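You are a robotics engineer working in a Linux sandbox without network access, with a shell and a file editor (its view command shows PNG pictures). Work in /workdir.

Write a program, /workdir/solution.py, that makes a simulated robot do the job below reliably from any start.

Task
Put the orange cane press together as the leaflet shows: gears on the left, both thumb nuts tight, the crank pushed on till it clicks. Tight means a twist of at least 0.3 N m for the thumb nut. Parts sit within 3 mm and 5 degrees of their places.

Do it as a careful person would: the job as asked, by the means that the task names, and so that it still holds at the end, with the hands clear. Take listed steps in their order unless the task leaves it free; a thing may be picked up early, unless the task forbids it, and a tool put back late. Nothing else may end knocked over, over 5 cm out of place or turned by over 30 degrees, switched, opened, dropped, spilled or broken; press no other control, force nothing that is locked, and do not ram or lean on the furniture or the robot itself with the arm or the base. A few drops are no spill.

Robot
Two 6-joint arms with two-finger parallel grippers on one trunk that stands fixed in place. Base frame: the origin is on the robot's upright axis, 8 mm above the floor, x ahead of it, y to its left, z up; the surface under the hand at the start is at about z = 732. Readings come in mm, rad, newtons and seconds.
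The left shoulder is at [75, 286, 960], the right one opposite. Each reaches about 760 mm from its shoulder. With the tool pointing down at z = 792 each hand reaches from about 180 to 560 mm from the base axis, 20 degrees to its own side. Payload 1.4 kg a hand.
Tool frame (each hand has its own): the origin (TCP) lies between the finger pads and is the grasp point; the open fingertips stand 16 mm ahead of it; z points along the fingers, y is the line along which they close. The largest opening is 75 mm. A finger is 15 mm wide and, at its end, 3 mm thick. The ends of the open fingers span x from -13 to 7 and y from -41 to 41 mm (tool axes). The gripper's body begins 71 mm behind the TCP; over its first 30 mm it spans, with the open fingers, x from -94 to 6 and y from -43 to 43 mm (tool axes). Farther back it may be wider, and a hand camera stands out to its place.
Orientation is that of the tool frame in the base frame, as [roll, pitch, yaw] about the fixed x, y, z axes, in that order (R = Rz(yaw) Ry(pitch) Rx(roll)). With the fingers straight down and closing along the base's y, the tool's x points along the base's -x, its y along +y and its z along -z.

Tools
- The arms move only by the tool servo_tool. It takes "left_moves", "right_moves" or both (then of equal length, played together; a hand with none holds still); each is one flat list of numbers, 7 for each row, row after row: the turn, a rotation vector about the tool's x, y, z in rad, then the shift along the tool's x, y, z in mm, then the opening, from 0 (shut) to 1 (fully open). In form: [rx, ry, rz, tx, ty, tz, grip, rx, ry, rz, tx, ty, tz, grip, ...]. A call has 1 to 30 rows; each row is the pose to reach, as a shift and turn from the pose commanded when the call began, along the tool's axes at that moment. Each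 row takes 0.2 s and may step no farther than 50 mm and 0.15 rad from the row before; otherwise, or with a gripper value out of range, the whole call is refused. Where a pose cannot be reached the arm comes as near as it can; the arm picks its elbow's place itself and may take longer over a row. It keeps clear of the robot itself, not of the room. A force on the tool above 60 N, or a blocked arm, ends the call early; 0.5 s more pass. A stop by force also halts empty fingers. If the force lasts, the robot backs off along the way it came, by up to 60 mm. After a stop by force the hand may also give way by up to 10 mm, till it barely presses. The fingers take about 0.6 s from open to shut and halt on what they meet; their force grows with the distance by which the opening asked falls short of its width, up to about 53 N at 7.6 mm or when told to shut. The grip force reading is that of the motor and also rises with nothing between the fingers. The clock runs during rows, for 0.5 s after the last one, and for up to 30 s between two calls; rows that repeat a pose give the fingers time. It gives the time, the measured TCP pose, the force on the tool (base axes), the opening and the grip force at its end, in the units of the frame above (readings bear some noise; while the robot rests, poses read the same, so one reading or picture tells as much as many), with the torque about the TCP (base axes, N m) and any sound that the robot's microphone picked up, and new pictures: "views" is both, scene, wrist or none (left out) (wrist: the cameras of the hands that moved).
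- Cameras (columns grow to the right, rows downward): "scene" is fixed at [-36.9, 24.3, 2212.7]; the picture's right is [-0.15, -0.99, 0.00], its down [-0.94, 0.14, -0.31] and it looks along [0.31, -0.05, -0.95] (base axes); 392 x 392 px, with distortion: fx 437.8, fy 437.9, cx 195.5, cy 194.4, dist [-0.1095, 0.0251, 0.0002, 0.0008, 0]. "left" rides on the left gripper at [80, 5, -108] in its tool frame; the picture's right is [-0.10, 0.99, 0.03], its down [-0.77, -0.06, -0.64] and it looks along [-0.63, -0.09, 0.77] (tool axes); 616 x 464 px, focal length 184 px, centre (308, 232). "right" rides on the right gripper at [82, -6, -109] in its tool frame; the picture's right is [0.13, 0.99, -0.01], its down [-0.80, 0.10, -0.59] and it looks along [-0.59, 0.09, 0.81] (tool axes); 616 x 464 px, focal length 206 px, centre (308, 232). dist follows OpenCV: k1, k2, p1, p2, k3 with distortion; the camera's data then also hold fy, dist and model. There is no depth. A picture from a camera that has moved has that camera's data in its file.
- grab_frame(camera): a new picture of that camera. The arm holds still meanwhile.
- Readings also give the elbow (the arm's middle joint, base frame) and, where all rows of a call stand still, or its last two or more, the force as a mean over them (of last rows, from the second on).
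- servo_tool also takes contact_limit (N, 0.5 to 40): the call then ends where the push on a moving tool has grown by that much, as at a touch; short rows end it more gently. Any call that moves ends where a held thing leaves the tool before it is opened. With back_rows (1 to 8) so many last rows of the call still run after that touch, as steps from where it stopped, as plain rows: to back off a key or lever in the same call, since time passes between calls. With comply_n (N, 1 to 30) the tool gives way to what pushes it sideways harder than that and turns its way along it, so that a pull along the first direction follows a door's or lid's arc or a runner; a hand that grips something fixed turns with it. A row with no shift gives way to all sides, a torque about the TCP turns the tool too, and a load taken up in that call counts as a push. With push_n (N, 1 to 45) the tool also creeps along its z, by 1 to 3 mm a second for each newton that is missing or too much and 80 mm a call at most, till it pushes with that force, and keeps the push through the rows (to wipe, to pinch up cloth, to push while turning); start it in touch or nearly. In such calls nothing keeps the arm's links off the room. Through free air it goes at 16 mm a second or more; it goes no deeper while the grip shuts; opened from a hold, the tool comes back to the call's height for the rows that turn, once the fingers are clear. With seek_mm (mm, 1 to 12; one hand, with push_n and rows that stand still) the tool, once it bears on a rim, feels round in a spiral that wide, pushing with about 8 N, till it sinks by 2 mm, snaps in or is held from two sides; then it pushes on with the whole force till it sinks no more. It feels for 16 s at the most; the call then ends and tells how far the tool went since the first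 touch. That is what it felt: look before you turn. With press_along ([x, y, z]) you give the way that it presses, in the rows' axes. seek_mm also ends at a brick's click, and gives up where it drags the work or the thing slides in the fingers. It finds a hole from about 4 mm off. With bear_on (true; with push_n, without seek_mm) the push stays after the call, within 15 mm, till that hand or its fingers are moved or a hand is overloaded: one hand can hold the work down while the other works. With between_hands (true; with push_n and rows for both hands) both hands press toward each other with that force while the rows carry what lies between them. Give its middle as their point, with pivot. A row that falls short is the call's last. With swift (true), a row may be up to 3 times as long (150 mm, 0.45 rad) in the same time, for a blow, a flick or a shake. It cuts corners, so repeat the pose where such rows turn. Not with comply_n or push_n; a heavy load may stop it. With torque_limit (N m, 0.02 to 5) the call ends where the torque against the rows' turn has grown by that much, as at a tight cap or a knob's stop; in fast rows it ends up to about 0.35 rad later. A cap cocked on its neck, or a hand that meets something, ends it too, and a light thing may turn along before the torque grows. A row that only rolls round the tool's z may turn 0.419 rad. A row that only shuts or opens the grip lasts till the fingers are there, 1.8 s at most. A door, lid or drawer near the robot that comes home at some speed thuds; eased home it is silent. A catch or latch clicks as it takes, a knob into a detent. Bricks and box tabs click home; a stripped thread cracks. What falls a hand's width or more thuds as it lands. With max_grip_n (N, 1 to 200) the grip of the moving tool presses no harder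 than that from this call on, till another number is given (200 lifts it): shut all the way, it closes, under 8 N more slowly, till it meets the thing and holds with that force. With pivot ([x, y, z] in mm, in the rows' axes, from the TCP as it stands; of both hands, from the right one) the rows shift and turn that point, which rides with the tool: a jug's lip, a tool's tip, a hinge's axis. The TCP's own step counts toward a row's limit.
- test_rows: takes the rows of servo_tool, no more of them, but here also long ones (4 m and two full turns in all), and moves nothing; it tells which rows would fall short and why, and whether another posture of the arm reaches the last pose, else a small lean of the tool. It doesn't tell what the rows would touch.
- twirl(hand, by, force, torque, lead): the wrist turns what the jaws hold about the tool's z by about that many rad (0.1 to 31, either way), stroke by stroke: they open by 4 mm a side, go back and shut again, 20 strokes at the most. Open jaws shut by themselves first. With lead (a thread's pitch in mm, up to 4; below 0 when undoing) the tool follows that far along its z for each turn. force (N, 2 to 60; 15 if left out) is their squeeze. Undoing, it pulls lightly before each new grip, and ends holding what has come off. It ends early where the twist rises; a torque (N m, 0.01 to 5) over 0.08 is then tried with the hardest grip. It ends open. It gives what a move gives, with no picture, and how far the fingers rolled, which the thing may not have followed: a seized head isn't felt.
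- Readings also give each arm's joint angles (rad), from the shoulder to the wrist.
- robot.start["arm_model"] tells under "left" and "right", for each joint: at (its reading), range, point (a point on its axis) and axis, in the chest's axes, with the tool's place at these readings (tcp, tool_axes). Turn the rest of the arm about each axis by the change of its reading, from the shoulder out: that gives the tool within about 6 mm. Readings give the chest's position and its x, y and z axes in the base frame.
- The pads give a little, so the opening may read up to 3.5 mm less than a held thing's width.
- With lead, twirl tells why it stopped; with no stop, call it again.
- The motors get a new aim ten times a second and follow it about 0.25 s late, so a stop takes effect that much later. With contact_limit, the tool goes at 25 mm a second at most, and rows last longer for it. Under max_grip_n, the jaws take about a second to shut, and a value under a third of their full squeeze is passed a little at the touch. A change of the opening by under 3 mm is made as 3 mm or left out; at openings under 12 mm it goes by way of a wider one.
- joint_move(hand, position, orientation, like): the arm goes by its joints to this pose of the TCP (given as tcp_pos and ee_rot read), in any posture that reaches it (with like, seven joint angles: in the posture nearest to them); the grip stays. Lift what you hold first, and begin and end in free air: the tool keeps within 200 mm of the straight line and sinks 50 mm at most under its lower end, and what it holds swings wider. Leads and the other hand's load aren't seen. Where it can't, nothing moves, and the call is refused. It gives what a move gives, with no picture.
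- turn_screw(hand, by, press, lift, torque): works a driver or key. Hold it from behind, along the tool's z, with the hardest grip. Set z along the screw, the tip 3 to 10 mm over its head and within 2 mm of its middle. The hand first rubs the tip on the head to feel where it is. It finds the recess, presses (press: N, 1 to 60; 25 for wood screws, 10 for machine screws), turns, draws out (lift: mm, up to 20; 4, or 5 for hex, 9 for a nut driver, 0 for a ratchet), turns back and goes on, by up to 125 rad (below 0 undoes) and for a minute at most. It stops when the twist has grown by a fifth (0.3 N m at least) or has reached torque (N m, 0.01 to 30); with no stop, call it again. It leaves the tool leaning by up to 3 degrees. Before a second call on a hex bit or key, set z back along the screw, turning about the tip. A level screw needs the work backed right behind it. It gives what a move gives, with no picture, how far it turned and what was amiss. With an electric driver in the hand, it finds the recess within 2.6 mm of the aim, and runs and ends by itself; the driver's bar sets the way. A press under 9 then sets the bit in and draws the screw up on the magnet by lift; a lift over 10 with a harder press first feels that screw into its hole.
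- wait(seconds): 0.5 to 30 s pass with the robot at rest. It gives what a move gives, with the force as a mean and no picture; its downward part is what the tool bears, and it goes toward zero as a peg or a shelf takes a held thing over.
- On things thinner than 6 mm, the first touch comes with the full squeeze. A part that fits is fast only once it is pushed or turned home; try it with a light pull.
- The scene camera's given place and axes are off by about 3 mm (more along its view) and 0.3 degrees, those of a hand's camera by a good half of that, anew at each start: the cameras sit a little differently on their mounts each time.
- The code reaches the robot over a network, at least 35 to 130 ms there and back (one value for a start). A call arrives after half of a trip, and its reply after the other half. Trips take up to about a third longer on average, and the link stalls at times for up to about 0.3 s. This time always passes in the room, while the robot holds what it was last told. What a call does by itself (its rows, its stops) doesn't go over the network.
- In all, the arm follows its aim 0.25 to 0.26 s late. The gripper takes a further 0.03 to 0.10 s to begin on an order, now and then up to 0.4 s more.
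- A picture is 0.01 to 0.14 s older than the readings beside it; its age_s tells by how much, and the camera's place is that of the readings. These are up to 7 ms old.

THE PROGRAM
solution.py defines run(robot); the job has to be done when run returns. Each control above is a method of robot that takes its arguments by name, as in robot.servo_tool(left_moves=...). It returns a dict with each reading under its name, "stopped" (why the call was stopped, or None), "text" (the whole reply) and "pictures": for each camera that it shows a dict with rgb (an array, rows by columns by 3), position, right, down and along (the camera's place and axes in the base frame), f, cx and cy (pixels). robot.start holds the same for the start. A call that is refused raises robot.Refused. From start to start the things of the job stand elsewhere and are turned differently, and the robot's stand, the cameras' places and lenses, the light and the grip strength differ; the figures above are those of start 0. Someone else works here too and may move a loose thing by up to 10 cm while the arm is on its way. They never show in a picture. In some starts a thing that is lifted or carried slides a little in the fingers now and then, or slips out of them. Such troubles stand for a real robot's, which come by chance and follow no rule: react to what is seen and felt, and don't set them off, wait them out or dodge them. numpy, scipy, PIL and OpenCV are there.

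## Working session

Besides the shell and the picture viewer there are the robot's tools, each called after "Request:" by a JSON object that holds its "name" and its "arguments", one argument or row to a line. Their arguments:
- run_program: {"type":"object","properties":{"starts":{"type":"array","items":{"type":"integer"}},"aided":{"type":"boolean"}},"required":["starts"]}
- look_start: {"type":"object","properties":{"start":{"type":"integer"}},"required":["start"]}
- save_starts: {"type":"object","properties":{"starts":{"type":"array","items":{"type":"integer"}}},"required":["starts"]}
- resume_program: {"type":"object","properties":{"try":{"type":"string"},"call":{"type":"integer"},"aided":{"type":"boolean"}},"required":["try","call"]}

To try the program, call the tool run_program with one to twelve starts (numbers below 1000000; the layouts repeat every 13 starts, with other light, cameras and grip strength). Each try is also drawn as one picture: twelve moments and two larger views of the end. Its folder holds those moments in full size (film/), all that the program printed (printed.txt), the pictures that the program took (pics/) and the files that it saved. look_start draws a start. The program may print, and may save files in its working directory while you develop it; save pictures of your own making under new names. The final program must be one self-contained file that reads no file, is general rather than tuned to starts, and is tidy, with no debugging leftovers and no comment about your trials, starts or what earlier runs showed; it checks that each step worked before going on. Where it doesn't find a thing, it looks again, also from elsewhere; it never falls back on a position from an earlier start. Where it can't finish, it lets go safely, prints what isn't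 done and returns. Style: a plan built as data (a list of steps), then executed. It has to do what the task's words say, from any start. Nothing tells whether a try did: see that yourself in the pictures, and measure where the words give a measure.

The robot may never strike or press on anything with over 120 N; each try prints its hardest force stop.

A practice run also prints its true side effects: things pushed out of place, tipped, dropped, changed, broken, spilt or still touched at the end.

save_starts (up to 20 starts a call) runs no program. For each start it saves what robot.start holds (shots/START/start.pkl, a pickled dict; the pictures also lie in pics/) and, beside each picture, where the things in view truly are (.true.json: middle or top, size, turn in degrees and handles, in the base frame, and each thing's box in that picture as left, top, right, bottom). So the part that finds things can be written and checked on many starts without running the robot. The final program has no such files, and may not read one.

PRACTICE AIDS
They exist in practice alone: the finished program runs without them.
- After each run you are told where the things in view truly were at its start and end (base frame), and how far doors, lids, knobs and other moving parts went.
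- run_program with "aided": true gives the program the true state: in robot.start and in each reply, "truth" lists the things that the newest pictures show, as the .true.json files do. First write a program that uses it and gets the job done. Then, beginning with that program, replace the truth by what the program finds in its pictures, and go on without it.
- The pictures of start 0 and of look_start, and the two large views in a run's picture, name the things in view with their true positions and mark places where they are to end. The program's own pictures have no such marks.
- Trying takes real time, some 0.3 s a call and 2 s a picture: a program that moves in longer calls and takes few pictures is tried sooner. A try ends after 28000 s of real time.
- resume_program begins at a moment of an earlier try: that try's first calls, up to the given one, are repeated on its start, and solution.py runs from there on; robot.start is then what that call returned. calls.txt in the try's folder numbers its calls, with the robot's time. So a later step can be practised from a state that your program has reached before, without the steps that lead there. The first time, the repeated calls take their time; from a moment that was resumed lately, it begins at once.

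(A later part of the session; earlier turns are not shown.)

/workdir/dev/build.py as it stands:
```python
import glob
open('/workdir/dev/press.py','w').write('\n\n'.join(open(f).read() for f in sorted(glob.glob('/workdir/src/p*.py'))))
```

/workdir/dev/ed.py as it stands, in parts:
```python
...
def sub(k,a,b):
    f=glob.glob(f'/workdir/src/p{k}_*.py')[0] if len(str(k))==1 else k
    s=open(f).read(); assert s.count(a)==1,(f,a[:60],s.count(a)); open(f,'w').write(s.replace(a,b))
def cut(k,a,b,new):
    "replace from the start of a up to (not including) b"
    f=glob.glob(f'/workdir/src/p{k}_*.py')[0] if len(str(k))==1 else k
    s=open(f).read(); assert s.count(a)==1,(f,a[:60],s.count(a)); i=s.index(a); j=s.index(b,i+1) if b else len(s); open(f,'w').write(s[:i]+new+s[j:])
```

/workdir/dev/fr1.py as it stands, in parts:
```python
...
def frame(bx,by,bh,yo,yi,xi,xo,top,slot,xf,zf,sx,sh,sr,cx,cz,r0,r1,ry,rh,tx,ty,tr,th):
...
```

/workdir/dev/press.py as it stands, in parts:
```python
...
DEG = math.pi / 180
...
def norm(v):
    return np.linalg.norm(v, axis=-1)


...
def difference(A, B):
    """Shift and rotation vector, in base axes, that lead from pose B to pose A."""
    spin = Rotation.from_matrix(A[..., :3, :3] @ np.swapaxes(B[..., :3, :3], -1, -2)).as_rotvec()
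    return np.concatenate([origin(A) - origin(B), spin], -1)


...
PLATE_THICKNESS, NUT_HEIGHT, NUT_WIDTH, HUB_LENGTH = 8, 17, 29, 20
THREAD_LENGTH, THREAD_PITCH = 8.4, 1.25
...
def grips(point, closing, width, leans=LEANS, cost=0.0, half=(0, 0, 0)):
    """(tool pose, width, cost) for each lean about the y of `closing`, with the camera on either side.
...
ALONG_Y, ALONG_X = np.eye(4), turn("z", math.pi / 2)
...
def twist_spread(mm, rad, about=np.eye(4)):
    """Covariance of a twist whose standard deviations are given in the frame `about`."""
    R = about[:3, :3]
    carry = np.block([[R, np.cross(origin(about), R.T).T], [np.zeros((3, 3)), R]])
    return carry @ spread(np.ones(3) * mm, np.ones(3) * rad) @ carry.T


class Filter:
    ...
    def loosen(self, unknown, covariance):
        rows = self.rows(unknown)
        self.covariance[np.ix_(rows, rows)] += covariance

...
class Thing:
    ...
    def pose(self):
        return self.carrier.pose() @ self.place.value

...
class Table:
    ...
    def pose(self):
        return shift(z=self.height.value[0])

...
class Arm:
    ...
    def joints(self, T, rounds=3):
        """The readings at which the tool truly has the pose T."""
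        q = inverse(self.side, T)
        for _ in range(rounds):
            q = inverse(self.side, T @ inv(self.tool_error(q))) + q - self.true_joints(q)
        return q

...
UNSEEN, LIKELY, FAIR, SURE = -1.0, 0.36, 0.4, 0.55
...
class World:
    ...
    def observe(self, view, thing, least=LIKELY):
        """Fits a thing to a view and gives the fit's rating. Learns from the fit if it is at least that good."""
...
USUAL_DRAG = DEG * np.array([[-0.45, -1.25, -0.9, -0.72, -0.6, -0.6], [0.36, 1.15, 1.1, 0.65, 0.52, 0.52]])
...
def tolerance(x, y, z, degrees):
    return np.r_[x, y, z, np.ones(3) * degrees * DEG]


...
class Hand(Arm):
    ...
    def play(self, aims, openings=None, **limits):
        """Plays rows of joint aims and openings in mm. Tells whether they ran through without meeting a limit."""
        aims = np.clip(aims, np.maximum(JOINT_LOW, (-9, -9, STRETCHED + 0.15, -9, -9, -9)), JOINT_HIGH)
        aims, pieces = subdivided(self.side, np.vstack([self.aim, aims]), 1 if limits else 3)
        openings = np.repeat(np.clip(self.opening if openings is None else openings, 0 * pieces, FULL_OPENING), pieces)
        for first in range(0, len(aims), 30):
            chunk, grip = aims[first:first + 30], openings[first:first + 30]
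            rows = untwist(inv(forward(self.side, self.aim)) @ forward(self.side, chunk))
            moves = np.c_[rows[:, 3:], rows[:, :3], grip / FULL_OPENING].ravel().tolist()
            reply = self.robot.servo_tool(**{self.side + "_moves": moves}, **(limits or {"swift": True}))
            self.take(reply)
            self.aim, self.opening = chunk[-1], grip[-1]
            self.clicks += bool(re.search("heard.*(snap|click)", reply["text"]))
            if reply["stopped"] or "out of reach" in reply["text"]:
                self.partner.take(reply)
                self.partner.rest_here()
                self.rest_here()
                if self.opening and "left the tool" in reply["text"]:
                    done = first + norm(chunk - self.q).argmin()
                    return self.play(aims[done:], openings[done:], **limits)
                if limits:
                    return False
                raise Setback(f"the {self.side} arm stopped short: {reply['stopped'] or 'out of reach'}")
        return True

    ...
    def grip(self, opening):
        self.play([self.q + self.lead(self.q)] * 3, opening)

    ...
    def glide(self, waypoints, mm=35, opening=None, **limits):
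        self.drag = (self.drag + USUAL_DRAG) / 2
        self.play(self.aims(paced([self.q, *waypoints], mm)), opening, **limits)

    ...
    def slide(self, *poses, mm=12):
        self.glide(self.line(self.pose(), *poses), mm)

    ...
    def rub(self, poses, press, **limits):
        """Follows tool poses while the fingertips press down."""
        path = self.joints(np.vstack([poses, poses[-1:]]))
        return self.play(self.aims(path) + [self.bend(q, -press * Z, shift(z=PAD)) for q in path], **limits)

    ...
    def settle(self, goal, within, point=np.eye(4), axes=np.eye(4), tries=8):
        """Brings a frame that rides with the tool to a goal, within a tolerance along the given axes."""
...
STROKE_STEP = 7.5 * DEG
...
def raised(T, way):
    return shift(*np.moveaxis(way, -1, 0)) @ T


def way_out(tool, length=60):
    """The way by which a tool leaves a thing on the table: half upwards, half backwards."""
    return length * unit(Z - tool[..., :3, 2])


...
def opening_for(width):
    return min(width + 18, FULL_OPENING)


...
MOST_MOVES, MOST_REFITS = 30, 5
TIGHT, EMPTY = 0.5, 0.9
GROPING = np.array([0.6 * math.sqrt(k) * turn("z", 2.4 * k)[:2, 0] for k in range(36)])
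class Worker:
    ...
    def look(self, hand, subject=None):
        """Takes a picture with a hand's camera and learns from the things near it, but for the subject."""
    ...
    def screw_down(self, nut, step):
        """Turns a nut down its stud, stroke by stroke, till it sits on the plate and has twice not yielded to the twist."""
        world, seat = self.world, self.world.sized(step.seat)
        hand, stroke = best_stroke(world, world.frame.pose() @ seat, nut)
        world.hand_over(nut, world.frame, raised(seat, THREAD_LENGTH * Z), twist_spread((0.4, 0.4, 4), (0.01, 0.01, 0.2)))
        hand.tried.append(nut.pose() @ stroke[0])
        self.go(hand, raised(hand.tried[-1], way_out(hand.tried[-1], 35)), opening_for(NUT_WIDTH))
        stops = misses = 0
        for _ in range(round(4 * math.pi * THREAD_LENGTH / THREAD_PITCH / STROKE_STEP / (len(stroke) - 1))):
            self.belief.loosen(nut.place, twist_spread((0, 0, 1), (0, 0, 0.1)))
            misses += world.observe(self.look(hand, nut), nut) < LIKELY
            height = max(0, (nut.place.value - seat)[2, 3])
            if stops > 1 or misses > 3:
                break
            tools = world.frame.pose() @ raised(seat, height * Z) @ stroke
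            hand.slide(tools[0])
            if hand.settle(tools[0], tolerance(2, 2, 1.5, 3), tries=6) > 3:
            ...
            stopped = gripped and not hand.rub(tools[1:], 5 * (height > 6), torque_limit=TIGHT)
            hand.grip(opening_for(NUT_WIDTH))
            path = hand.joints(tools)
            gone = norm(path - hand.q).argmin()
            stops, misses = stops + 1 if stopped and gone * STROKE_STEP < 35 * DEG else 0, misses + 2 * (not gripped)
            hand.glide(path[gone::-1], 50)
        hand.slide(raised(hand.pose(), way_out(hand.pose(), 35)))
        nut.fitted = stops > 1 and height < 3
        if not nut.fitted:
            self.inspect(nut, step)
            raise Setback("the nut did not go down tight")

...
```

```bash
cd /workdir; grep -n "NUT\b\|NUT =\|NUT_WIDTH\|^PAD\|PAD =\|PAD,\|STIFFNESS =\|DRAG =" solution.py | head -30; grep -n "^NUT = " -B1 -A6 solution.py; grep -n "^def grips" -A14 solution.py; grep -n "^def hand_points\|^def gripper\|^def finger" -A16 solution.py;  grep -n "^class Room" -A62 solution.py
```

```text
304:PLATE_THICKNESS, NUT_HEIGHT, NUT_WIDTH, HUB_LENGTH = 8, 17, 29, 20
620:PAD = 8
697:    holds = grips((0, 0, 9.5), ALONG_Y, NUT_WIDTH, ALL_ROUND, half=(1, 0, 3.5))
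698:    falls = (shift(z=NUT_HEIGHT) @ turn("y", math.pi), *(shift(-side * 10, 0, NUT_WIDTH / 2) @ turn("y", side * math.pi / 2) for side in (1, -1)))
712:PAN, PLATE, NUT, CRANK = pan_kind(), plate_kind(), nut_kind(), crank_kind()
716:ON_THE_TABLE = (NUT, NUT, PLATE, GREEN, BLUE, PAN, BLACK, BLACK, CRANK, BRASS, BRASS, WHITE, WHITE)
1221:STIFFNESS = 1000 * np.array([80, 80, 80, 10, 10, 10])
1223:USUAL_DRAG = DEG * np.array([[-0.45, -1.25, -0.9, -0.72, -0.6, -0.6], [0.36, 1.15, 1.1, 0.65, 0.52, 0.52]])
1585:    holds = world.sized(np.array([T for T, _, _ in grips((0, 0, 13), ALONG_Y, NUT_WIDTH)]))
1596:        return max(rooms[h].crowding(seat @ tool, 0 * Z, NUT_WIDTH + 16) for tool in tools[hold, first:first + counts[length]:2]) / 2
2120:        self.go(hand, raised(hand.tried[-1], way_out(hand.tried[-1], 35)), opening_for(NUT_WIDTH))
2133:            gripped = abs(hand.width - NUT_WIDTH * world.scale) < 4
2135:            hand.grip(opening_for(NUT_WIDTH))
2257:    return Step(f"{side} thumb nut", NUT, seat, turn("z", ANY_TURN), STUD_TOP - seat[2, 3], tolerance(0.4, 0.4, 3.5, (1.5, 1.5, 8)), 0.8, 25,
626:def grips(point, closing, width, leans=LEANS, cost=0.0, half=(0, 0, 0)):
627-    """(tool pose, width, cost) for each lean about the y of `closing`, with the camera on either side.
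628-
629-    The middle of the pads lies at the point, or by `half` out from it towards the hand.
630-    """
631-    poses = closing @ turn("y", leans) @ POINTING_DOWN
632-    poses = shift(*(point - poses[:, :3, 2] * half).T) @ poses @ shift(z=-PAD)
633-    return [(T @ turn("z", flip), width, cost) for T in poses for flip in (0, math.pi)]
634-
635-
636-ALONG_Y, ALONG_X = np.eye(4), turn("z", math.pi / 2)
637-
638-
639-@dataclass(eq=False)
640-class Kind:
372:def gripper_shape(opening):
373-    """Fingers and gripper body in the tool frame, at an opening in whole mm."""
374-    solids = [box((-84, -4), 43, (-84, -69)), box((-92, 6), opening / 2 + 24, (-71, -58)),
375-              box((-94, -70), 16, (-104, -71)), lathe([(-84, 29), (-190, 29)], "z", (-44, 0), 12)]
376-    tip, neck, root = [(-3, 2, 16), (4, 2, 16)], [(6, 8, -12), (-26, 8, -12)], [(-50, 17, -36), (-50, 24, -58)]
377-    for side in (-1, 1):
378-        for piece in (tip + neck, neck + root + [(6, 24, -58)], root + [(-92, 24, -55), (-92, 24, -58)]):
379-            solids.append(np.array([(x, side * (opening / 2 + y), z) for x, thick, z in piece for y in (0, thick)]))
380-    return Shape([("dark", solid) for solid in solids], 7)
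381-
382-
383-def dark_shape(step, *solids):
384-    return Shape([("dark", solid) for solid in solids], step)
385-
386-
387-LINK_SHAPES = (dark_shape(30, box(38, 42, (-35, 300))),
388-               dark_shape(25, box((-35, 60), 45, (-35, 90)), box((0, 275), 32, (28, 92))),
1453:class Room:
1454-    """What an arm has to keep clear of while the other one is parked, or at the postures `beside` it."""
1455-
1456-    def __init__(self, world, hand, ignored=None, beside=None):
1457-        self.hand, self.floor, self.tolls = hand, origin(world.table.pose())[2], {}
1458-        self.load = [(thing.kind.bulk, inv(hand.pose()) @ world.body(thing)) for thing in world.things if thing.carrier is hand]
1459-        self.obstacles = [(SHELF, shift(8, 0, 8))] + [(thing.kind.bulk, world.body(thing)) for thing in world.things
1460-                                                      if thing.carrier is not hand and thing is not ignored]
1461-        self.obstacles += [body for q in beside or [stance(hand.partner.side, *PARKED)] for body in hand.partner.bodies(q, FULL_OPENING)]
1462-        corners = [apply(T, shape.corners) for shape, T in self.obstacles]
1463-        self.low, self.high = np.array([c.min(0) for c in corners]), np.array([c.max(0) for c in corners])
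1464-
1465-    def clearance(self, bodies):
1466-        """The least gap between these bodies and any obstacle, and their height over the table."""
1467-        least, lowest = FAR, np.inf
1468-        for shape, T in bodies:
1469-            corners = apply(T, shape.corners)
1470-            lowest = min(lowest, corners[:, 2].min())
1471-            for i in np.flatnonzero(((corners.max(0) > self.low - FAR) & (corners.min(0) < self.high + FAR)).all(1)):
1472-                if least > 0:
1473-                    least = min(least, gap(shape, T, *self.obstacles[i]))
1474-        return least, lowest - self.floor
1475-
1476-    def arm_clearance(self, q, opening, load=()):
1477-        """The same for the arm at a posture. The robot keeps off its shelf as if the fingers were fully open."""
1478-        tool = self.hand.pose(q)
1479-        least, height = self.clearance(self.hand.bodies(q, opening) + [(shape, tool @ T) for shape, T in load])
1480-        return min(least, gap(gripper_shape(FULL_OPENING), forward(self.hand.side, q), SHELF, np.eye(4))), height
1481-
1482-    def strain(self, tools, ways):
1483-        """The cost of standing at these tool poses and at the ends of their ways; infinite out of reach."""
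1484-        hand, ways = self.hand, np.broadcast_to(ways, origin(tools).shape)
1485-        cost = np.full(tools.shape[:-2], np.inf)
1486-        heights = tools[..., 2, :] @ np.c_[hand.bracket.value[:, 3], HEEL] - self.floor
1487-        able = (tools[..., 2, 2] < -0.3) & (heights > (22, 3)).all(-1) & (norm(origin(tools) - arm_base(hand.side)) < 770)
1488-        if able.any():
1489-            spare = np.minimum(*(leeway(hand.joints(T, 1)) for T in (tools[able], raised(tools[able], ways[able]))))
1490-            cost[able] = np.where(spare > 0.035, 0.06 / spare, np.inf) + 14 * (1 + tools[able][:, 2, 2])**2
1491-            for T in hand.tried:
1492-                cost[able] += 3 * np.exp(-np.square((tools[able] - T) / (0.6, 0.6, 0.6, 50)).sum((1, 2)))
1493-        return cost
1494-
1495-    def crowding(self, tool, way, opening):
1496-        """The cost of how close the arm comes to things on a straight way; infinite if it touches."""
1497-        key = np.r_[tool[:3, :3].ravel() * 50, origin(tool), way, opening].round().astype(int).tobytes()
1498-        if key not in self.tolls:
1499-            least = FAR
1500-            for q in self.hand.joints(raised(tool, way * np.linspace(0, 1, 1 + math.ceil(norm(way) / 25))[:, None])):
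1501-                if least > 1:
1502-                    clear, height = self.arm_clearance(q, opening)
1503-                    least = min(least, clear, 4 * height)
1504-            self.tolls[key] = 8 / min(least, 12) - 8 / 12 if least > 1 else np.inf
1505-        return self.tolls[key]
1506-
1507-    def freedom(self, q, opening):
1508-        clear, height = self.arm_clearance(q, opening, self.load)
1509-        return min(clear, height / 3)
1510-
1511-    def escapes(self, q):
1512-        """Postures above or behind q, for a route to pass."""
1513-        T = forward(self.hand.side, q)
1514-        near = [q] + [inverse(self.hand.side, raised(T, way)) for way in (50 * Z, 110 * Z, -60 * T[:3, 2], -130 * T[:3, 2])]
1515-        found = np.array([p - (0, lift, 0, 0, 0, 0) for p in near for lift in (0, 0.12, 0.3, 0.55)])[1:]
```

```bash
cd /workdir; sed -n 672,712p solution.py; sed -n 1221,1280p solution.py; sed -n 1320,1357p solution.py; cat dev/harness.py dev/cfg.py; ls runs/045_start217 | head -40
```

```text
    return Kind(name, bearing_shape(colour, height, cradle_up, cradle_down), holds, dark_shape(6, box(20, 12.5, (0, height))),
                falls=tuple(falls), tip=0.5 * math.atan2(25, height), turns=np.arange(-28, 29, 14) * DEG, weight=weight)


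def roller_kind(colour, end):
    holds = [grip for roll in (-15, -8, 0, 8, 15) for y, cost in ((-14, 0.8), (6, 0.0), (24, 0.5)) for grip in
             grips((0, y, 0), turn("y", roll * DEG) @ ALONG_X, 44, LEANS[1::2], cost + (roll / 10)**2, abs(roll) / 6)]
    holds += grips((0, 80.5, 0), ALONG_Y, 12, LEANS[1::2], 6.0, 16.5)
    bulk = dark_shape(8, *(lathe([(a, r), (b, r)], "y", sides=8) for a, b, r in ((-44, 44, 23), (-end, 75, 6.5), (74, 87, 27))))
    return Kind(colour + " gear roller", Shape(roller_solids(colour, end), 3), holds, bulk, 2 * math.pi,
                (shift(z=REST_AXIS),), (shift(z=23.5),), weight=4.8, balance=(0, 6, 0))


def pan_kind():
    holds = [grip for side in (-1, 1) for along in (-15, 0, 15) for grip in
             grips((side * 54, along, 16.5), ALONG_X, 2, cost=abs(along) / 40) + grips((along, side * 46, 16.5), ALONG_Y, 2, cost=abs(along) / 40)]
    return Kind("juice pan", pan_shape(), holds, weight=1.6)


def plate_kind():
    holds = [grip for y in (-13, 0, 13) for grip in grips((0, y, 19.5), ALONG_X, 15.5, cost=abs(y) / 8)]
    return Kind("top plate", plate_shape(), holds + grips((0, 0, 20.5), ALONG_Y, 43, cost=1.0), weight=2.0)


def nut_kind():
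    holds = grips((0, 0, 9.5), ALONG_Y, NUT_WIDTH, ALL_ROUND, half=(1, 0, 3.5))
    falls = (shift(z=NUT_HEIGHT) @ turn("y", math.pi), *(shift(-side * 10, 0, NUT_WIDTH / 2) @ turn("y", side * math.pi / 2) for side in (1, -1)))
    return Kind("thumb nut", nut_shape(), holds, falls=falls, tip=22 * DEG, turns=ANY_TURN[:12], turn_cost=0.0)


def crank_kind():
    holds = [grip for z, cost in ((-23, 0.0), (-30, 0.8), (-45, 2.5)) for grip in grips((0, -24, z), ALONG_Y, 8, np.arange(0, 360, 7.5) * DEG, cost)]
    rests = tuple(shift(z=12) @ turn("y", side * math.pi / 2) for side in (1, -1))
    return Kind("crank", crank_shape(), holds, None, 2 * math.pi, rests, weight=1.5, balance=(0, -28, -36))


FRAME = Kind("frame", frame_shape())
LEAFLET = Kind("leaflet", Shape([("print", prism([(-95, 0), (53, 265), (96, 0)], "y", (-210, 210)))], 8), scaled=False)
REST = Kind("roller rest", Shape(rest_solids(), 3), scaled=False)
GREEN, BLUE = roller_kind("green", GREEN_END), roller_kind("blue", BLUE_END)
PAN, PLATE, NUT, CRANK = pan_kind(), plate_kind(), nut_kind(), crank_kind()
STIFFNESS = 1000 * np.array([80, 80, 80, 10, 10, 10])
ROWS_LATE = np.array([0.3, 0.3, 0.3, 1, 1, 1])
USUAL_DRAG = DEG * np.array([[-0.45, -1.25, -0.9, -0.72, -0.6, -0.6], [0.36, 1.15, 1.1, 0.65, 0.52, 0.52]])
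SCATTER, LAST_SCATTER = DEG * np.array([[0.05, 0.08, 0.1, 0.07, 0.05, 0.05], [0, 0.05, 0.4, 0.1, 0.05, 0]])
JOINT_SETS = np.array(list(itertools.product((0.0, 1.0), repeat=6)))[1:]


class Setback(Exception):
    """Something did not go as meant; the step goes on from how things are now."""


def tolerance(x, y, z, degrees):
    return np.r_[x, y, z, np.ones(3) * degrees * DEG]


def paced(waypoints, mm):
    """Rows along joint waypoints that start and end gently, about `mm` apart."""
    q = np.array(waypoints)
    along = np.r_[0, np.cumsum(norm(np.diff(q, axis=0) * LEVERS))]
    at = along[-1] * (1 - np.cos(np.linspace(0, math.pi, math.ceil(along[-1] / mm) + 2)[1:])) / 2
    return np.stack([np.interp(at, along, joint) for joint in q.T], 1)


def subdivided(side, q, longest):
    """The rows after the first, cut up where they are more than so many plain rows long, and the pieces of each."""
    T = forward(side, q)
    steps = difference(T[1:], T[:-1])
    pieces = 1 + (np.maximum(norm(steps[:, :3]) / 45, norm(steps[:, 3:]) / 0.14) / longest).astype(int)
    return np.vstack([np.linspace(a, b, n + 1)[1:] for a, b, n in zip(q, q[1:], pieces)]), pieces


class Hand(Arm):
    """Drives an arm. A joint stirs only once its aim leads by its drag (backwards, forwards).

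    That drag and the `weight` of the load, which hangs at `load_point` in the tool frame, are learnt.
    Tool poses that were `tried` in a step are shunned for the rest of it.
    """

    def __init__(self, robot, side, belief):
        super().__init__(side, belief, robot.start, robot.start["pictures"][side])
        self.robot, self.aim, self.opening = robot, self.q, self.width
        self.drag, self.clicks = USUAL_DRAG.copy(), 0
        self.tried = []
        self.bear(0.0)

    def bear(self, weight, point=(0, 0, 0)):
        self.weight, self.weight_variance, self.load_point = weight, (0.5 * weight)**2, shift(*point)

    def picture(self):
        return self.robot.grab_frame(camera=self.side)["pictures"][self.side]

    def rest_here(self):
        """Sets the aim to where the arm is, so that it is known again. An elbow that is stretched out is bent a little."""
        short = max(STRETCHED + 0.2 - self.q[2], 0)
        self.aim = self.q + short * np.array([0, -0.6, 1, -0.4, 0, 0])
        T = forward(self.side, self.aim)
        with contextlib.suppress(self.robot.Refused):
            self.take(self.robot.joint_move(hand=self.side, position=origin(T).tolist(), like=np.insert(self.aim, 2, 0).tolist(),
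                                            orientation=Rotation.from_matrix(T[:3, :3]).as_euler("xyz").tolist()))

    def grip(self, opening):
        self.play([self.q + self.lead(self.q)] * 3, opening)

    def release(self, spare):
        """Opens the fingers by that much, and takes the aims back just as the load goes."""
        laden = self.q + self.lead(self.q)
        self.bear(0.0)
        self.play([laden] + [self.q + self.lead(self.q)] * 3, self.width + spare)

    def aims(self, path):
        steps = np.diff([self.q, *path, path[-1]], axis=0)
        leads = [self.lead(q, np.tanh(step / (0.005 * DEG))) for q, step in zip(path, steps)]
        return path + leads + ROWS_LATE * np.vstack([(steps[:-2] + steps[1:-1]) / 2, np.zeros(6)])

    def glide(self, waypoints, mm=35, opening=None, **limits):
        self.drag = (self.drag + USUAL_DRAG) / 2
        self.play(self.aims(paced([self.q, *waypoints], mm)), opening, **limits)

    def weigh(self, before):
        """Learns the weight of the load from how the joints trail after a move through free air."""
        moved = np.abs(self.q - before) > DEG
        surplus = (self.aim - self.q - self.lead(self.q, 1.08 * np.sign(self.q - before)))[moved]
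        slope = self.bend(self.q, Z, self.load_point)[moved]
        self.weight_variance /= 1 + self.weight_variance * slope @ slope / (0.3 * DEG)**2
        self.weight += self.weight_variance * slope @ surplus / (0.3 * DEG)**2

    def line(self, *poses):
        """Joint waypoints for straight ways between tool poses."""
        return list(self.joints(np.vstack([between(A, B, 8) for A, B in zip(poses, poses[1:])])))

    def slide(self, *poses, mm=12):
        self.glide(self.line(self.pose(), *poses), mm)

    def feel(self, poses):
        """Follows tool poses row by row, but stops at a light touch."""
        return self.play(self.aims(self.joints(np.array(poses))), contact_limit=LIGHT_TOUCH)

    def rub(self, poses, press, **limits):
from dv import *
import traceback,json
class Proxy:
    def __init__(s,r): s.r=r; s.start=r.start; s.Refused=r.Refused; s.n=0; s.L=[]; s.truth=None; s.clock=0; s.k=0; s.swung=0; s.last=-9; s.rs=[]
    def __getattr__(s,name):
        def f(**k):
            s.n+=1; o=getattr(s.r,name)(**k); s.L.append((s.n,name,k,{a:b for a,b in o.items() if a!='pictures'}))
            if o.get('truth') and o.get('pictures'): s.truth=o['truth']
            for c,p in (o.get('pictures') or {}).items():
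                os.makedirs('raw',exist_ok=True); cv2.imwrite(f'raw/{s.n}.png',p['rgb'][...,::-1]); json.dump({a:np.array(b).tolist() for a,b in p.items() if a!='rgb'},open(f'raw/{s.n}.json','w'))
            s.clock=o.get('clock',s.clock)
            for l in o['text'].split('\n'):
                if any(x in l.lower() for x in('sound','heard','click','thud','crack')) or l.startswith('stopped') and 'grew' not in l and 'touch' not in l: print(f'   [{s.n}] !!',l[:200])
            return o
        return f
def install(P,cfg):
    tk=Arm.take
    def take(h,r): tk(h,r); h.force=np.array(r[h.side+'_wrist_force']); h.moment=np.array(r[h.side+'_moment'])
    Arm.take=take
    def trace(cls,name,fmt):
        f=getattr(cls,name)
        def g(*a,**k):
            n=P.n; r=f(*a,**k); t=fmt(r,*a,**k)
            if t: print(f'  [{n}-{P.n}] {name}',t)
            return r
        setattr(cls,name,g)
    def fs(r,h,goal,within,point=np.eye(4),axes=np.eye(4),*a,**k): return f'{r:.1f} '+str((np.kron(np.eye(2),inv(axes[:3,:3]))@difference(h.pose()@point,goal)*np.repeat([1,1/DEG],3)).round(1))+f' F{h.force.round()}'
    trace(Hand,'settle',fs)
    trace(Hand,'grip',lambda r,h,o,*a,**k:f'{o:.0f} -> {h.width}')
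    trace(Hand,'weigh',lambda r,h,*a:h.weight and f'{h.weight:.2f} +-{h.weight_variance**.5:.2f} F{h.force.round()}')
    def fg(r,h,wp,*a,**k):
        if sys._getframe(2).f_code.co_name in('slide',): return 'off '+str((difference(h.pose(),h.pose(wp[-1]))*np.repeat([1,1/DEG],3)).round(1))+f' F{h.force.round()}'
    trace(Hand,'feel',lambda r,h,p:f'{r} off '+str((difference(h.pose(),p[-1])*np.repeat([1,1/DEG],3)).round(1))+f' F{h.force.round()}')
    if cfg.get('GLIDES'): trace(Hand,'glide',fg)
    trace(Hand,'play',lambda r,h,*a,**k:P.A.append((P.n,h.side,h.aim,h.q,h.force,h.moment,h.width,h.drag.copy())))
    trace(Planner,'best_grip',lambda r,p,t,*a,**k:r and f'{r[0].side} at {origin(t.pose()).round()} turn {heading(inv(t.pose())@r[1]@inv(r[2]))/DEG:.0f} tilt {math.acos(-r[1][2,2])/DEG:.0f}')
    trace(Planner,'best_pull',lambda r,p,t:f'!! PULL {r[0].side} {origin(t.pose())[:2].round()} by {r[2][:2].round()} tilt {math.acos(-r[1][2,2])/DEG:.0f}')
    trace(Worker,'drag',lambda r,w,t,*a:f'!! to {origin(t.pose())[:2].round()}')
    trace(Hand,'push',lambda r,h,f,p:f'{norm(f):.0f} F{h.force.round()}')
    wl=Worker.way_left
    def way_left(w,t,s):
        r=wl(w,t,s); f=sys._getframe(1)
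        if f.f_code.co_name=='enter' and P.swung==P.n: P.swung=0; print(f'  depth {s.entry-r:.1f}',t.carrier.force)
        elif f.f_code.co_name in('lower_in','push_on'): print(f'  left {r:.1f}')
        return r
    Worker.way_left=way_left
    trace(Hand,'swing',lambda r,h,t:setattr(P,'swung',P.n))
    def fc(r,w,t,s):
        W=w.world; m=[x for x in P.truth or () if t.kind.name in x['name']]; x=m and min(m,key=lambda x:norm(centre(W,t)-x['centre']))
        return f"off {(difference(P.loc,W.sized(s.seat))*np.repeat([1,1/DEG],3)).round(1)} "+(f"truth {x['centre']} {x['yaw']} {x['tilt']}" if x else '')
    for s in PLAN:
        if s.finish is Worker.check_seat: s.finish=lambda w,t,s:w.check_seat(t,s)
    trace(Worker,'check_seat',fc)
    def fl(r,w,v,t,*a): P.loc=t.place.value; return t.carrier is w.frame and f'{r:.2f}'
    trace(World,'locate',fl)
    trace(Worker,'survey',lambda r,w,*a:f'scale {w.world.scale:.3f} {origin(w.world.frame.pose()).round()} '+' '.join(t.kind.name[:5]+str(origin(t.pose()).round().astype(int)[:2]) for t in w.world.loose_things()))
    ob=World.observe; P.A=[]; os.makedirs('ov',exist_ok=True)
    def observe(w,v,t,*a,**k):
        b=inv(w.frame.pose())@t.pose(); r=ob(w,v,t,*a,**k); who=sys._getframe(1).f_code.co_name
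        if t is w.frame:
            if r>getattr(v,'fr',9)+.035 and r>.43: print(f'  [{P.n}] REFRAME {v.fr:.2f} -> {r:.2f}')
            v.fr=max(r,getattr(v,'fr',-1))
        P.rs.append(r)
        if who not in("look","survey","best_fit","rating") and not (a and a[0]==np.inf) and not who.startswith("<"):
            d=difference(inv(w.frame.pose())@t.pose(),b)*np.repeat([1,1/DEG],3); R=lambda x:'-' if x is None else '%.2f'%x
            print(f'  [{P.n}] {who} {R(r)} frame {R(getattr(v,"fr",None))} moved {d.round(1)}'+(' true '+str((-terr(w,t,P.truth)[0]+origin(w.frame.pose())).round(1)) if P.truth and terr(w,t,P.truth)[0] is not None else ''))
            cv2.imwrite(f'ov/{P.n}.jpg',label(draw(v,[(x.kind.shape,w.body(x),w.blockers(v,x)) for x in [t]+[x for x in w.things if x is w.frame or x.carrier is w.frame and x is not t]],3,crop=60,size=(520,520)),f'{P.n} {who} {R(r)}'))
        return r
    World.observe=observe
    tr=World.track
    def track(w,views,t,*a):
        b=inv(w.frame.pose())@t.pose(); P.rs=[]; r=tr(w,views,t,*a); d=difference(inv(w.frame.pose())@t.pose(),b)*np.repeat([1,1/DEG],3)
        m=[x for x in P.truth or () if t.kind.name in x['name']]; x=m and min(m,key=lambda x:norm(centre(w,t)-x['centre']))
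        print(f'  [{P.n}] track',*(round(100*x) for x in P.rs),'fr',*(round(100*getattr(v,'fr',0)) for v in views),f'moved {d.round(1)}'+(f" true {(x['centre']-centre(w,t)+origin(w.frame.pose())).round(1)} tilt {math.acos(min(1,t.pose()[2,2]))/DEG:.1f}/{x['tilt']}" if x else ''))
        for k,v in enumerate(views): cv2.imwrite(f'ov/{P.n+1-len(views)+k}.jpg',label(draw(v,[(x.kind.shape,w.body(x),w.blockers(v,x)) for x in [t]+[x for x in w.things if x is w.frame or x.carrier is w.frame and x is not t]],3,crop=45,size=(520,520)),f'{P.n+1-len(views)+k}'))
        return r
    World.track=track
def run(robot):
    sys.stdout=open('log.txt','w',buffering=1); cfg={}; exec(open('/workdir/dev/cfg.py').read(),globals(),cfg); P=Proxy(robot); install(P,cfg); t0=time.process_time()
    adv=Worker.advance; print(' ',os.getcwd())
    def advance(w,step,planner):
        P.k=getattr(P,'k',0)+1 if getattr(P,'last',-9)>=P.n-1 else 0; P.last=P.n
        if P.k>30: raise RuntimeError('stuck')
        save((w,PLAN.index(step),P.n),f's{P.n}.pkl'); print(f'[{P.n}] {step.title} t={P.clock:.0f} cpu={time.process_time()-t0:.0f}'); return adv(w,step,planner)
    Worker.advance=advance
    try:
        if cfg.get('RESUME'): w,first,P.n=load('/workdir/runs/'+cfg['RESUME'],P)
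        else: w,first=Worker(P),0; w.begin()
        if 'pre' in cfg: cfg['pre'](w,P)
        for i in cfg.get('STEPS',range(99)):
            if first<=i<len(PLAN) and not w.carry_out(PLAN[i]): print('GAVE UP'); break
        if 'STEPS' not in cfg: w.park()
        save((w,i+1 if 'i' in dir() else first,P.n),f's{P.n}.pkl'); print('END',P.n,P.clock,round(time.process_time()-t0),'MB',__import__('resource').getrusage(0).ru_maxrss//1024)
        if 'post' in cfg: cfg['post'](w,P)
    except Exception: traceback.print_exc(file=sys.stdout)
    pickle.dump((P.L,P.A),open('L.pkl','wb'))
def pre(w,P):
    if int(os.getcwd().split('start')[-1])>=900:
        import slips; slips.arm_slips(w,P)
L.pkl
calls.txt
film
film.png
log.txt
ov
pics
printed.txt
raw
s1064.pkl
s1071.pkl
s109.pkl
s112.pkl
s1196.pkl
s120.pkl
s135.pkl
s138.pkl
s150.pkl
s175.pkl
s178.pkl
s187.pkl
s206.pkl
s209.pkl
s219.pkl
s227.pkl
s237.pkl
s264.pkl
s273.pkl
s28.pkl
s281.pkl
s291.pkl
s308.pkl
s311.pkl
s321.pkl
s344.pkl
s347.pkl
s357.pkl
s37.pkl
s384.pkl
s387.pkl
```

```bash
cd /workdir; grep -n "^def nut_shape" -A10 solution.py; grep -n "^def plate_shape" -A10 solution.py; sed -n '/^\[50[0-9]\]\|^\[51[0-9]\]/,/^\[6[7-9][0-9]\]/p' runs/045_start217/log.txt | tail -42 | cut -c1-150; ls runs/045_start217/s*.pkl | xargs -n1 basename | tr '\n' ' '; ls runs/045_start218/s*.pkl | xargs -n1 basename | tr '\n' ' '; grep "^\[.*nut" runs/045_start21[78]/log.txt runs/044_start156/log.txt
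```

```text
358:def nut_shape():
359-    knob, collar = lathe([(5, 15), (NUT_HEIGHT, 15)], "z", sides=12), lathe([(0, 9), (5, 9)], "z", sides=12)
360-    return Shape([("red", knob), ("yellow", collar)], 2, [((0, 0, NUT_HEIGHT), 4.2, 1), ((0, 0, 0), 4.2, -1)])
361-
362-
363-def crank_shape():
364-    """The origin is the mouth of the hub; the arm hangs down."""
365-    arm = [(side * x, end) for side in (-1, 1) for x, z in ((11.4, 3.3), (10.2, 7.7), (7, 10.8), (2.7, 12)) for end in (z, -75.5 - z)]
366-    return Shape([("steel", lathe([(0, 12), (-HUB_LENGTH, 12)], "y")),
367-                  ("steel", prism(arm, "y", (-HUB_LENGTH, -28))),
368-                  ("yellow", lathe([(-28, 8.2), (-36.5, 11.8), (-88, 11.8), (-91, 10.2)], "y", (0, -76)))], 2)
353:def plate_shape():
354-    holes = [((side * STUD_X, -side * CHEEK_Y, PLATE_THICKNESS), 5.5, 1) for side in (-1, 1)]
355-    return Shape([("steel", box(43, 75, (0, PLATE_THICKNESS))), ("dark", box(7, 21.5, (PLATE_THICKNESS, 30)))], 3, holes)
356-
357-
358-def nut_shape():
359-    knob, collar = lathe([(5, 15), (NUT_HEIGHT, 15)], "z", sides=12), lathe([(0, 9), (5, 9)], "z", sides=12)
360-    return Shape([("red", knob), ("yellow", collar)], 2, [((0, 0, NUT_HEIGHT), 4.2, 1), ((0, 0, 0), 4.2, -1)])
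361-
362-
363-def crank_shape():
  [593] screw_down 0.79 frame -1.00 moved [ 0.   0.  -0.5  0.   0.   1.2] true [514.1 -73.  731.1]
  [594-594] settle 0.6 [-1.1  0.4  0.9 -0.1 -0.1  0.1] F[-4. -2. -1.]
  [594-595] grip 0 -> 27.5
  [596-597] grip 47 -> 46.7
  [599] screw_down 0.84 frame -1.00 moved [-0.   0.  -0.5  0.   0.   0.7] true [514.1 -73.  730.6]
  [600-606] settle 1.6 [-1.1 -1.2 -2.3 -0.3  0.3 -0.1] F[0. 1. 0.]
  [606-607] grip 0 -> 27.3
  [610-611] grip 47 -> 47.2
  [613] screw_down 0.82 frame -1.00 moved [ 0.  -0.  -0.3 -0.   0.  -2.6] true [514.1 -73.  731. ]
  [614-617] settle 0.5 [-1.  -0.4 -0.  -0.3 -0.4  0.4] F[-0. -1.  0.]
  [617-618] grip 0 -> 28.4
  [619-620] grip 47 -> 47.2
  [622] screw_down 0.82 frame -1.00 moved [ 0.   0.  -0.3  0.   0.  -1.8] true [514.1 -73.  730.3]
  [623-624] settle 0.7 [-0.7 -0.1  1.  -0.1  0.3 -0. ] F[-1.  0. -1.]
  [624-625] grip 0 -> 26.7
  [626-627] grip 47 -> 46.7
  [629] screw_down 0.80 frame -1.00 moved [ 0.   0.  -0.1 -0.   0.  -0.4] true [514.1 -73.  730.4]
  [630-630] settle 0.8 [-1.4  0.5 -1.1 -0.1 -0.1  0.3] F[4. 2. 2.]
  [630-631] grip 0 -> 28.1
  [634-635] grip 47 -> 47.0
  [637] screw_down 0.82 frame -1.00 moved [-0.  -0.  -0.5  0.   0.   1.8] true [514.1 -73.  730.8]
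  [638-639] settle 0.3 [-0.2 -0.6 -0.2 -0.8  0.  -0.2] F[ 2.  1. -0.]
  [639-640] grip 0 -> 26.7
  [641-642] grip 47 -> 46.7
  [644] screw_down 0.85 frame -1.00 moved [ 0.  -0.  -0.3  0.  -0.   0.2] true [514.1 -73.  730.1]
  [645-645] settle 0.9 [-0.4  1.8  1.3  0.2 -0.4  0.5] F[-3. -2.  0.]
  [645-646] grip 0 -> 28.4
  [647-648] grip 47 -> 47.2
  [650] screw_down 0.84 frame -1.00 moved [ 0.   0.  -0.4 -0.  -0.   0.2] true [514.1 -73.  730.5]
  [651-652] settle 0.6 [-0.3 -0.4 -1.  -0.1 -0.   0.1] F[-3. -2. -1.]
  [652-653] grip 0 -> 28.1
  [656-657] grip 47 -> 47.0
  [659] screw_down 0.84 frame -1.00 moved [-0.   0.  -0.6 -0.   0.   0.2] true [514.1 -73.  731. ]
  [660-661] settle 0.2 [ 0.   0.3 -0.2 -0.6 -0.3 -0. ] F[-0. -1.  1.]
  [661-662] grip 0 -> 28.1
  [665-666] grip 47 -> 47.0
  [668] screw_down 0.80 frame -1.00 moved [-0. -0. -0.  0. -0.  3.] true [514.1 -73.  731. ]
  [669-669] settle 0.6 [-1.2  0.7  0.2  0.1 -0.3  0.1] F[4. 2. 2.]
  [669-670] grip 0 -> 27.8
  [673-674] grip 47 -> 46.7
  [676] screw_down 0.81 frame -1.00 moved [ 0.  -0.  -0.3  0.  -0.   1.4] true [514.1 -73.  731.4]
[677] right thumb nut t=1416 cpu=176
s1064.pkl s1071.pkl s109.pkl s112.pkl s1196.pkl s120.pkl s135.pkl s138.pkl s150.pkl s175.pkl s178.pkl s187.pkl s206.pkl s209.pkl s219.pkl s227.pkl s237.pkl s264.pkl s273.pkl s28.pkl s281.pkl s291.pkl s308.pkl s311.pkl s321.pkl s344.pkl s347.pkl s357.pkl s37.pkl s384.pkl s387.pkl s395.pkl s402.pkl s412.pkl s427.pkl s430.pkl s437.pkl s445.pkl s459.pkl s462.pkl s469.pkl s503.pkl s677.pkl s685.pkl s79.pkl s833.pkl s85.pkl s859.pkl s94.pkl s1007.pkl s1032.pkl s104.pkl s1040.pkl s1049.pkl s1065.pkl s109.pkl s1102.pkl s118.pkl s132.pkl s135.pkl s143.pkl s156.pkl s159.pkl s169.pkl s190.pkl s194.pkl s202.pkl s224.pkl s227.pkl s237.pkl s245.pkl s253.pkl s27.pkl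 s274.pkl s277.pkl s290.pkl s325.pkl s333.pkl s356.pkl s36.pkl s360.pkl s393.pkl s417.pkl s424.pkl s432.pkl s443.pkl s450.pkl s458.pkl s474.pkl s478.pkl s487.pkl s495.pkl s505.pkl s520.pkl s523.pkl s531.pkl s550.pkl s553.pkl s564.pkl s579.pkl s737.pkl s749.pkl s76.pkl s784.pkl s797.pkl s813.pkl s998.pkl runs/045_start217/log.txt:[462] left thumb nut t=1047 cpu=160
runs/045_start217/log.txt:[469] left thumb nut t=1063 cpu=161
runs/045_start217/log.txt:[503] left thumb nut t=1119 cpu=167
runs/045_start217/log.txt:[677] right thumb nut t=1416 cpu=176
runs/045_start217/log.txt:[685] right thumb nut t=1441 cpu=177
runs/045_start217/log.txt:[833] right thumb nut t=1640 cpu=199
runs/045_start217/log.txt:[859] right thumb nut t=1679 cpu=205
runs/045_start218/log.txt:[553] left thumb nut t=1253 cpu=176
runs/045_start218/log.txt:[564] left thumb nut t=1273 cpu=177
runs/045_start218/log.txt:[579] left thumb nut t=1301 cpu=181
runs/045_start218/log.txt:[737] right thumb nut t=1572 cpu=191
runs/045_start218/log.txt:[749] right thumb nut t=1592 cpu=191
runs/045_start218/log.txt:[784] right thumb nut t=1656 cpu=195
runs/045_start218/log.txt:[797] right thumb nut t=1681 cpu=196
runs/045_start218/log.txt:[813] right thumb nut t=1712 cpu=199
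runs/044_start156/log.txt:[510] left thumb nut t=1204 cpu=176
runs/044_start156/log.txt:[520] left thumb nut t=1222 cpu=178
runs/044_start156/log.txt:[535] left thumb nut t=1248 cpu=182
runs/044_start156/log.txt:[698] right thumb nut t=1534 cpu=190
runs/044_start156/log.txt:[708] right thumb nut t=1552 cpu=191
runs/044_start156/log.txt:[753] right thumb nut t=1622 cpu=198
runs/044_start156/log.txt:[878] right thumb nut t=1872 cpu=206
```

```bash
cd /workdir; grep -il "crack" runs/*/log.txt runs/*/printed.txt | head; cat dev/ed.py; grep -n "def take" -A8 src/*.py | head -30; grep -n "def heading" -A4 src/*.py; grep -n "def difference" -A5 src/*.py; sed -n 2176,2284p solution.py; df -h /workdir | tail -1
```

```text
import glob
def sub(k,a,b):
    f=glob.glob(f'/workdir/src/p{k}_*.py')[0] if len(str(k))==1 else k
    s=open(f).read(); assert s.count(a)==1,(f,a[:60],s.count(a)); open(f,'w').write(s.replace(a,b))
def cut(k,a,b,new):
    "replace from the start of a up to (not including) b"
    f=glob.glob(f'/workdir/src/p{k}_*.py')[0] if len(str(k))==1 else k
    s=open(f).read(); assert s.count(a)==1,(f,a[:60],s.count(a)); i=s.index(a); j=s.index(b,i+1) if b else len(s); open(f,'w').write(s[:i]+new+s[j:])
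src/p5_filter.py:154:    def take(self, reading):
src/p5_filter.py-155-        T = shift(*reading[self.side + "_tcp_pos"])
src/p5_filter.py-156-        T[:3, :3] = Rotation.from_euler("xyz", reading[self.side + "_ee_rot"]).as_matrix()
src/p5_filter.py-157-        self.q = refined(self.side, np.delete(reading[self.side + "_joint angles"], 2), T)
src/p5_filter.py-158-        self.width = reading[self.side + "_gripper_width"]
src/p5_filter.py-159-
src/p5_filter.py-160-    def likeness(self, q):
src/p5_filter.py-161-        return np.exp(-norm((q - self.stray_q) * (1, 1, 1, 0.5, 0.5, 0.3)) / 0.5)
src/p5_filter.py-162-
--
src/p6_world.py:152:    def take_bearings(self, view, arm):
src/p6_world.py-153-        """Learns where an arm is from how its camera sees the frame."""
src/p6_world.py-154-        self.best_fit([view], self.frame, lambda multiple: self.belief.loosen(arm.offsets, spread([0.06 * DEG * multiple] * 6)))
src/p6_world.py-155-
src/p6_world.py-156-    def top_view(self, views, masks, colour, height):
src/p6_world.py-157-        """How much the views agree that the colour is there, for each cell at a height over the table."""
src/p6_world.py-158-        cells = np.dstack([AREA_X, AREA_Y, np.full(AREA_X.shape, height)])
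src/p6_world.py-159-        total, count = 0.0, 0.3
src/p6_world.py-160-        for view, mask in zip(views, masks):
--
src/p9_work.py:304:    def take_out(self, thing):
src/p9_work.py-305-        """Takes a thing out of the frame as it was put in. Tells whether the fingers can get at it."""
src/p9_work.py-306-        hand, approach, way, grip, width = thing.last_hold
src/p9_work.py-307-        tool = thing.pose() @ approach
src/p9_work.py-308-        if np.isinf(Room(self.world, hand, thing).crowding(tool, way, width + 6)):
src/p9_work.py-309-            return False
src/p9_work.py-310-        self.go(hand, raised(tool, way), opening_for(width))
src/p9_work.py-311-        self.look(hand)
src/p9_work.py-312-        self.seize(hand, thing, thing.pose() @ approach, way, grip, width)
--
src/p1_geometry.py:83:def heading(T):
src/p1_geometry.py-84-    return math.atan2(T[1, 0], T[0, 0])
src/p1_geometry.py-85-
src/p1_geometry.py-86-
src/p1_geometry.py-87-def difference(A, B):
src/p1_geometry.py:87:def difference(A, B):
src/p1_geometry.py-88-    """Shift and rotation vector, in base axes, that lead from pose B to pose A."""
src/p1_geometry.py-89-    spin = Rotation.from_matrix(A[..., :3, :3] @ np.swapaxes(B[..., :3, :3], -1, -2)).as_rotvec()
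src/p1_geometry.py-90-    return np.concatenate([origin(A) - origin(B), spin], -1)
src/p1_geometry.py-91-
src/p1_geometry.py-92-
        for thing in self.held_things():
            if thing.carrier.opening or thing.carrier.width <= EMPTY:
                thing.carrier.release(12)
                if thing.last_hold and norm(origin(world.frame.pose() @ seat - thing.pose())[:2]) < 30:
                    world.hand_over(thing, world.frame, seat, twist_spread(1.5, 0.03))
                    self.inspect(thing, step)
                else:
                    world.forget(thing)
                    self.survey()
        if (in_doubt and not self.held_things()) or all(thing.fitted for thing in world.find(step.kind)):
            self.survey()

    def carry_out(self, step):
        planner, in_a_row = None, 0
        for hand in self.hands:
            hand.tried.clear()
        for _ in range(MOST_MOVES):
            try:
                self.take_stock(step, in_a_row % 3 == 2)
                planner = planner or Planner(self.world, step)
                if self.advance(step, planner):
                    return True
                in_a_row = 0
            except (Setback, self.robot.Refused) as setback:
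                in_a_row += 1
                print(f"{step.title}: {setback}")
        for thing in self.held_things():
            with contextlib.suppress(Setback, self.robot.Refused):
                self.put_back(thing)
        return False


# ------------------------------------------------------------------------------------- the plan

@dataclass(eq=False)
class Step:
    """One part to fit. It comes to its `seat` in the frame against `direction`, and meets its guides `entry` before.

    It is lined up there within `aim`, held in one of the `attitudes`, and let go one of the `drops` short of the seat.
    """
    title: str
    kind: Kind
    seat: np.ndarray
    attitudes: np.ndarray
    entry: float
    aim: np.ndarray
    play: float
    hover: float = 38
    drops: tuple = (0,)
    direction: tuple = (0, 0, 1)
    stops: tuple = ()
    shove: float = 0
    within: tuple = tuple(tolerance(4, 4, 5, 7))
    looks: int = 1
    probe: float = 8
    tries: int = 12
    fit: callable = Worker.lower_in
    let_go: callable = Worker.let_go
    finish: callable = Worker.check_seat

    def __post_init__(self):
        self.direction = np.array(self.direction, float)
        which, self.drops = grid(np.arange(len(self.attitudes)), self.drops)
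        self.releases = raised(self.seat @ self.attitudes[which], self.drops[:, None] * self.direction)


EITHER_WAY = turn("z", np.array([0, math.pi]))
FAR_EDGE_UP = np.vstack([shift(-PAN_EDGE - 6) @ turn("y", -tilt * DEG) @ shift(PAN_EDGE) @ EITHER_WAY for tilt in (25, 30, 35, 40)])


def bearing_steps(kind, height, drops):
    return [Step(f"{side} {kind.name}", kind, shift(0, -SIDES[side] * CHEEK_Y, height), EITHER_WAY, POST_TOP - height,
                 tolerance(0.9, 0.45, 3.5, (1.8, 1.8, 1.0)), 1.0, drops=drops) for side in SIDES]


def roller_step(kind, height):
    return Step(kind.name, kind, shift(z=height), turn("y", ANY_TURN), POST_TOP + 22 - height, tolerance(2.5, 1.5, 5, 1.5), 2.0, 30, (1, 5), stops=(30,))


def nut_step(side):
    seat = shift(SIDES[side] * STUD_X, -SIDES[side] * CHEEK_Y, POST_TOP + PLATE_THICKNESS)
    return Step(f"{side} thumb nut", NUT, seat, turn("z", ANY_TURN), STUD_TOP - seat[2, 3], tolerance(0.4, 0.4, 3.5, (1.5, 1.5, 8)), 0.8, 25,
                (THREAD_LENGTH,), finish=Worker.screw_down)


PLAN = [
    Step("juice pan", PAN, shift(z=BASE_TOP), FAR_EDGE_UP, POST_TOP - BASE_TOP - 9, tolerance(3.0, 1.2, 5, 1.5), 2.0, 25,
         (7,), stops=(60, 16), shove=16, within=tolerance(3.5, 1.3, 2, (4, 2.2, 4)), looks=2, probe=14, let_go=Worker.shove_home),
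    *bearing_steps(BRASS, SLOT_FOOT, (24, 32, 40, 48, 56, 64)),
    roller_step(GREEN, GREEN_AXIS),
    *bearing_steps(WHITE, GREEN_AXIS, (0, 8, 16, 24, 56)),
    roller_step(BLUE, BLUE_AXIS),
    *bearing_steps(BLACK, BLUE_AXIS, (8, 14)),
    Step("top plate", PLATE, shift(z=POST_TOP), EITHER_WAY, STUD_TOP - POST_TOP, tolerance(0.55, 0.55, 3, (1.3, 1.3, 0.4)), 1.2, 25),
    *map(nut_step, SIDES),
    Step("crank", CRANK, shift(0, 18 - BLUE_END, BLUE_AXIS + 2), turn("y", np.arange(-90, 91, 15) * DEG), 18,
         tolerance(0.4, 3.5, 0.4, (1.2, 5, 1.2)), 1.0, 25, direction=(0, -1, 0), probe=15, tries=36, fit=Worker.push_on),
]


def run(robot):
    worker = Worker(robot)
    with contextlib.suppress(Setback, robot.Refused):
        worker.begin()
    undone = list(itertools.dropwhile(worker.carry_out, PLAN))
    with contextlib.suppress(Setback, robot.Refused):
        worker.park()
    faults = [thing.kind.name for thing in worker.world.things if thing.fitted and thing.amiss] + [step.title for step in undone]
    print("Not done: " + ", ".join(faults) if faults else "The press is put together.")
/dev/vda        252G   13G   69G  16% /
```

```bash
cd /workdir/dev; cat > /tmp/e.py <<'E'
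import sys; sys.path.insert(0,'/workdir/dev')
from ed import *
sub(7,'''            self.aim, self.opening = chunk[-1], grip[-1]
''','''            self.aim, self.opening, self.torque = chunk[-1], grip[-1], reply[self.side + "_moment"]
''')
sub(7,'''        self.drag, self.clicks = USUAL_DRAG.copy(), 0
''','''        self.drag, self.clicks, self.torque = USUAL_DRAG.copy(), 0, np.zeros(3)
''')
sub(8,'grips((0, 0, 13), ALONG_Y, NUT_WIDTH)','grips((0, 0, 15.5), ALONG_Y, NUT_WIDTH)')
sub(9,'TIGHT, EMPTY = 0.5, 0.9','TIGHT, STOP_TORQUE, EMPTY = 0.4, 0.5, 0.9')
cut(9,'        stops = misses = 0\n','        if not nut.fitted:\n','''        twists, misses, tight = [], 0, False
        for _ in range(round(4 * math.pi * THREAD_LENGTH / THREAD_PITCH / STROKE_STEP / (len(stroke) - 1))):
            self.belief.loosen(nut.place, twist_spread((0, 0, 1), (0, 0, 0.1)))
            misses += world.observe(self.look(hand, nut), nut) < LIKELY
            height = max(0, (nut.place.value - seat)[2, 3])
            if tight or misses > 3:
                break
            tools = world.frame.pose() @ raised(seat, height * Z) @ stroke
            hand.slide(tools[0])
            if hand.settle(tools[0], tolerance(2, 2, 1.5, 3), tries=6) > 3:
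                break
            hand.grip(0)
            gripped, before = abs(hand.width - NUT_WIDTH * world.scale) < 4, hand.pose()
            stopped = gripped and not hand.rub(tools[1:], 5 * (height > 6), torque_limit=STOP_TORQUE)
            resists = (stopped and difference(before, hand.pose())[5] < 11 * DEG) or -hand.torque[2] > TIGHT
            twists = twists + [-hand.torque[2]] if resists else []
            tight, misses = len(twists) > 1 and max(twists) > TIGHT, misses + 2 * (not gripped)
            hand.grip(opening_for(NUT_WIDTH))
            path = hand.joints(tools)
            hand.glide(path[norm(path - hand.q).argmin()::-1], 50)
        hand.slide(raised(hand.pose(), way_out(hand.pose(), 35)))
        nut.fitted = tight and height < 3
''')
E
python3 /tmp/e.py; python3 build.py; cat > cfg.py <<'E'
N=int(os.getcwd().split('start')[-1].split('_')[0].split('/')[0])
RESUME={217:'045_start217/s503.pkl',218:'045_start218/s579.pkl',156:'044_start156/s535.pkl'}[N]
STEPS=[10,11]
E
python3 -c "
import press; print([(i,s.title) for i,s in enumerate(press.PLAN)])"; cd ..; printf "import sys; sys.path.insert(0,'/workdir/dev')\nfrom harness import run\n" > solution.py; head -1 runs/045_start217/log.txt; head -1 runs/040*/log.txt runs/041*/log.txt | head
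```

```text
[(0, 'juice pan'), (1, 'left brass bearing'), (2, 'right brass bearing'), (3, 'green gear roller'), (4, 'left white bearing'), (5, 'right white bearing'), (6, 'blue gear roller'), (7, 'left black bearing'), (8, 'right black bearing'), (9, 'top plate'), (10, 'left thumb nut'), (11, 'right thumb nut'), (12, 'crank')]
  /workdir/runs/045_start217
==> runs/040_start150/log.txt <==
[84] juice pan t=0 cpu=0head: cannot open 'runs/041*/log.txt' for reading: No such file or directory
```

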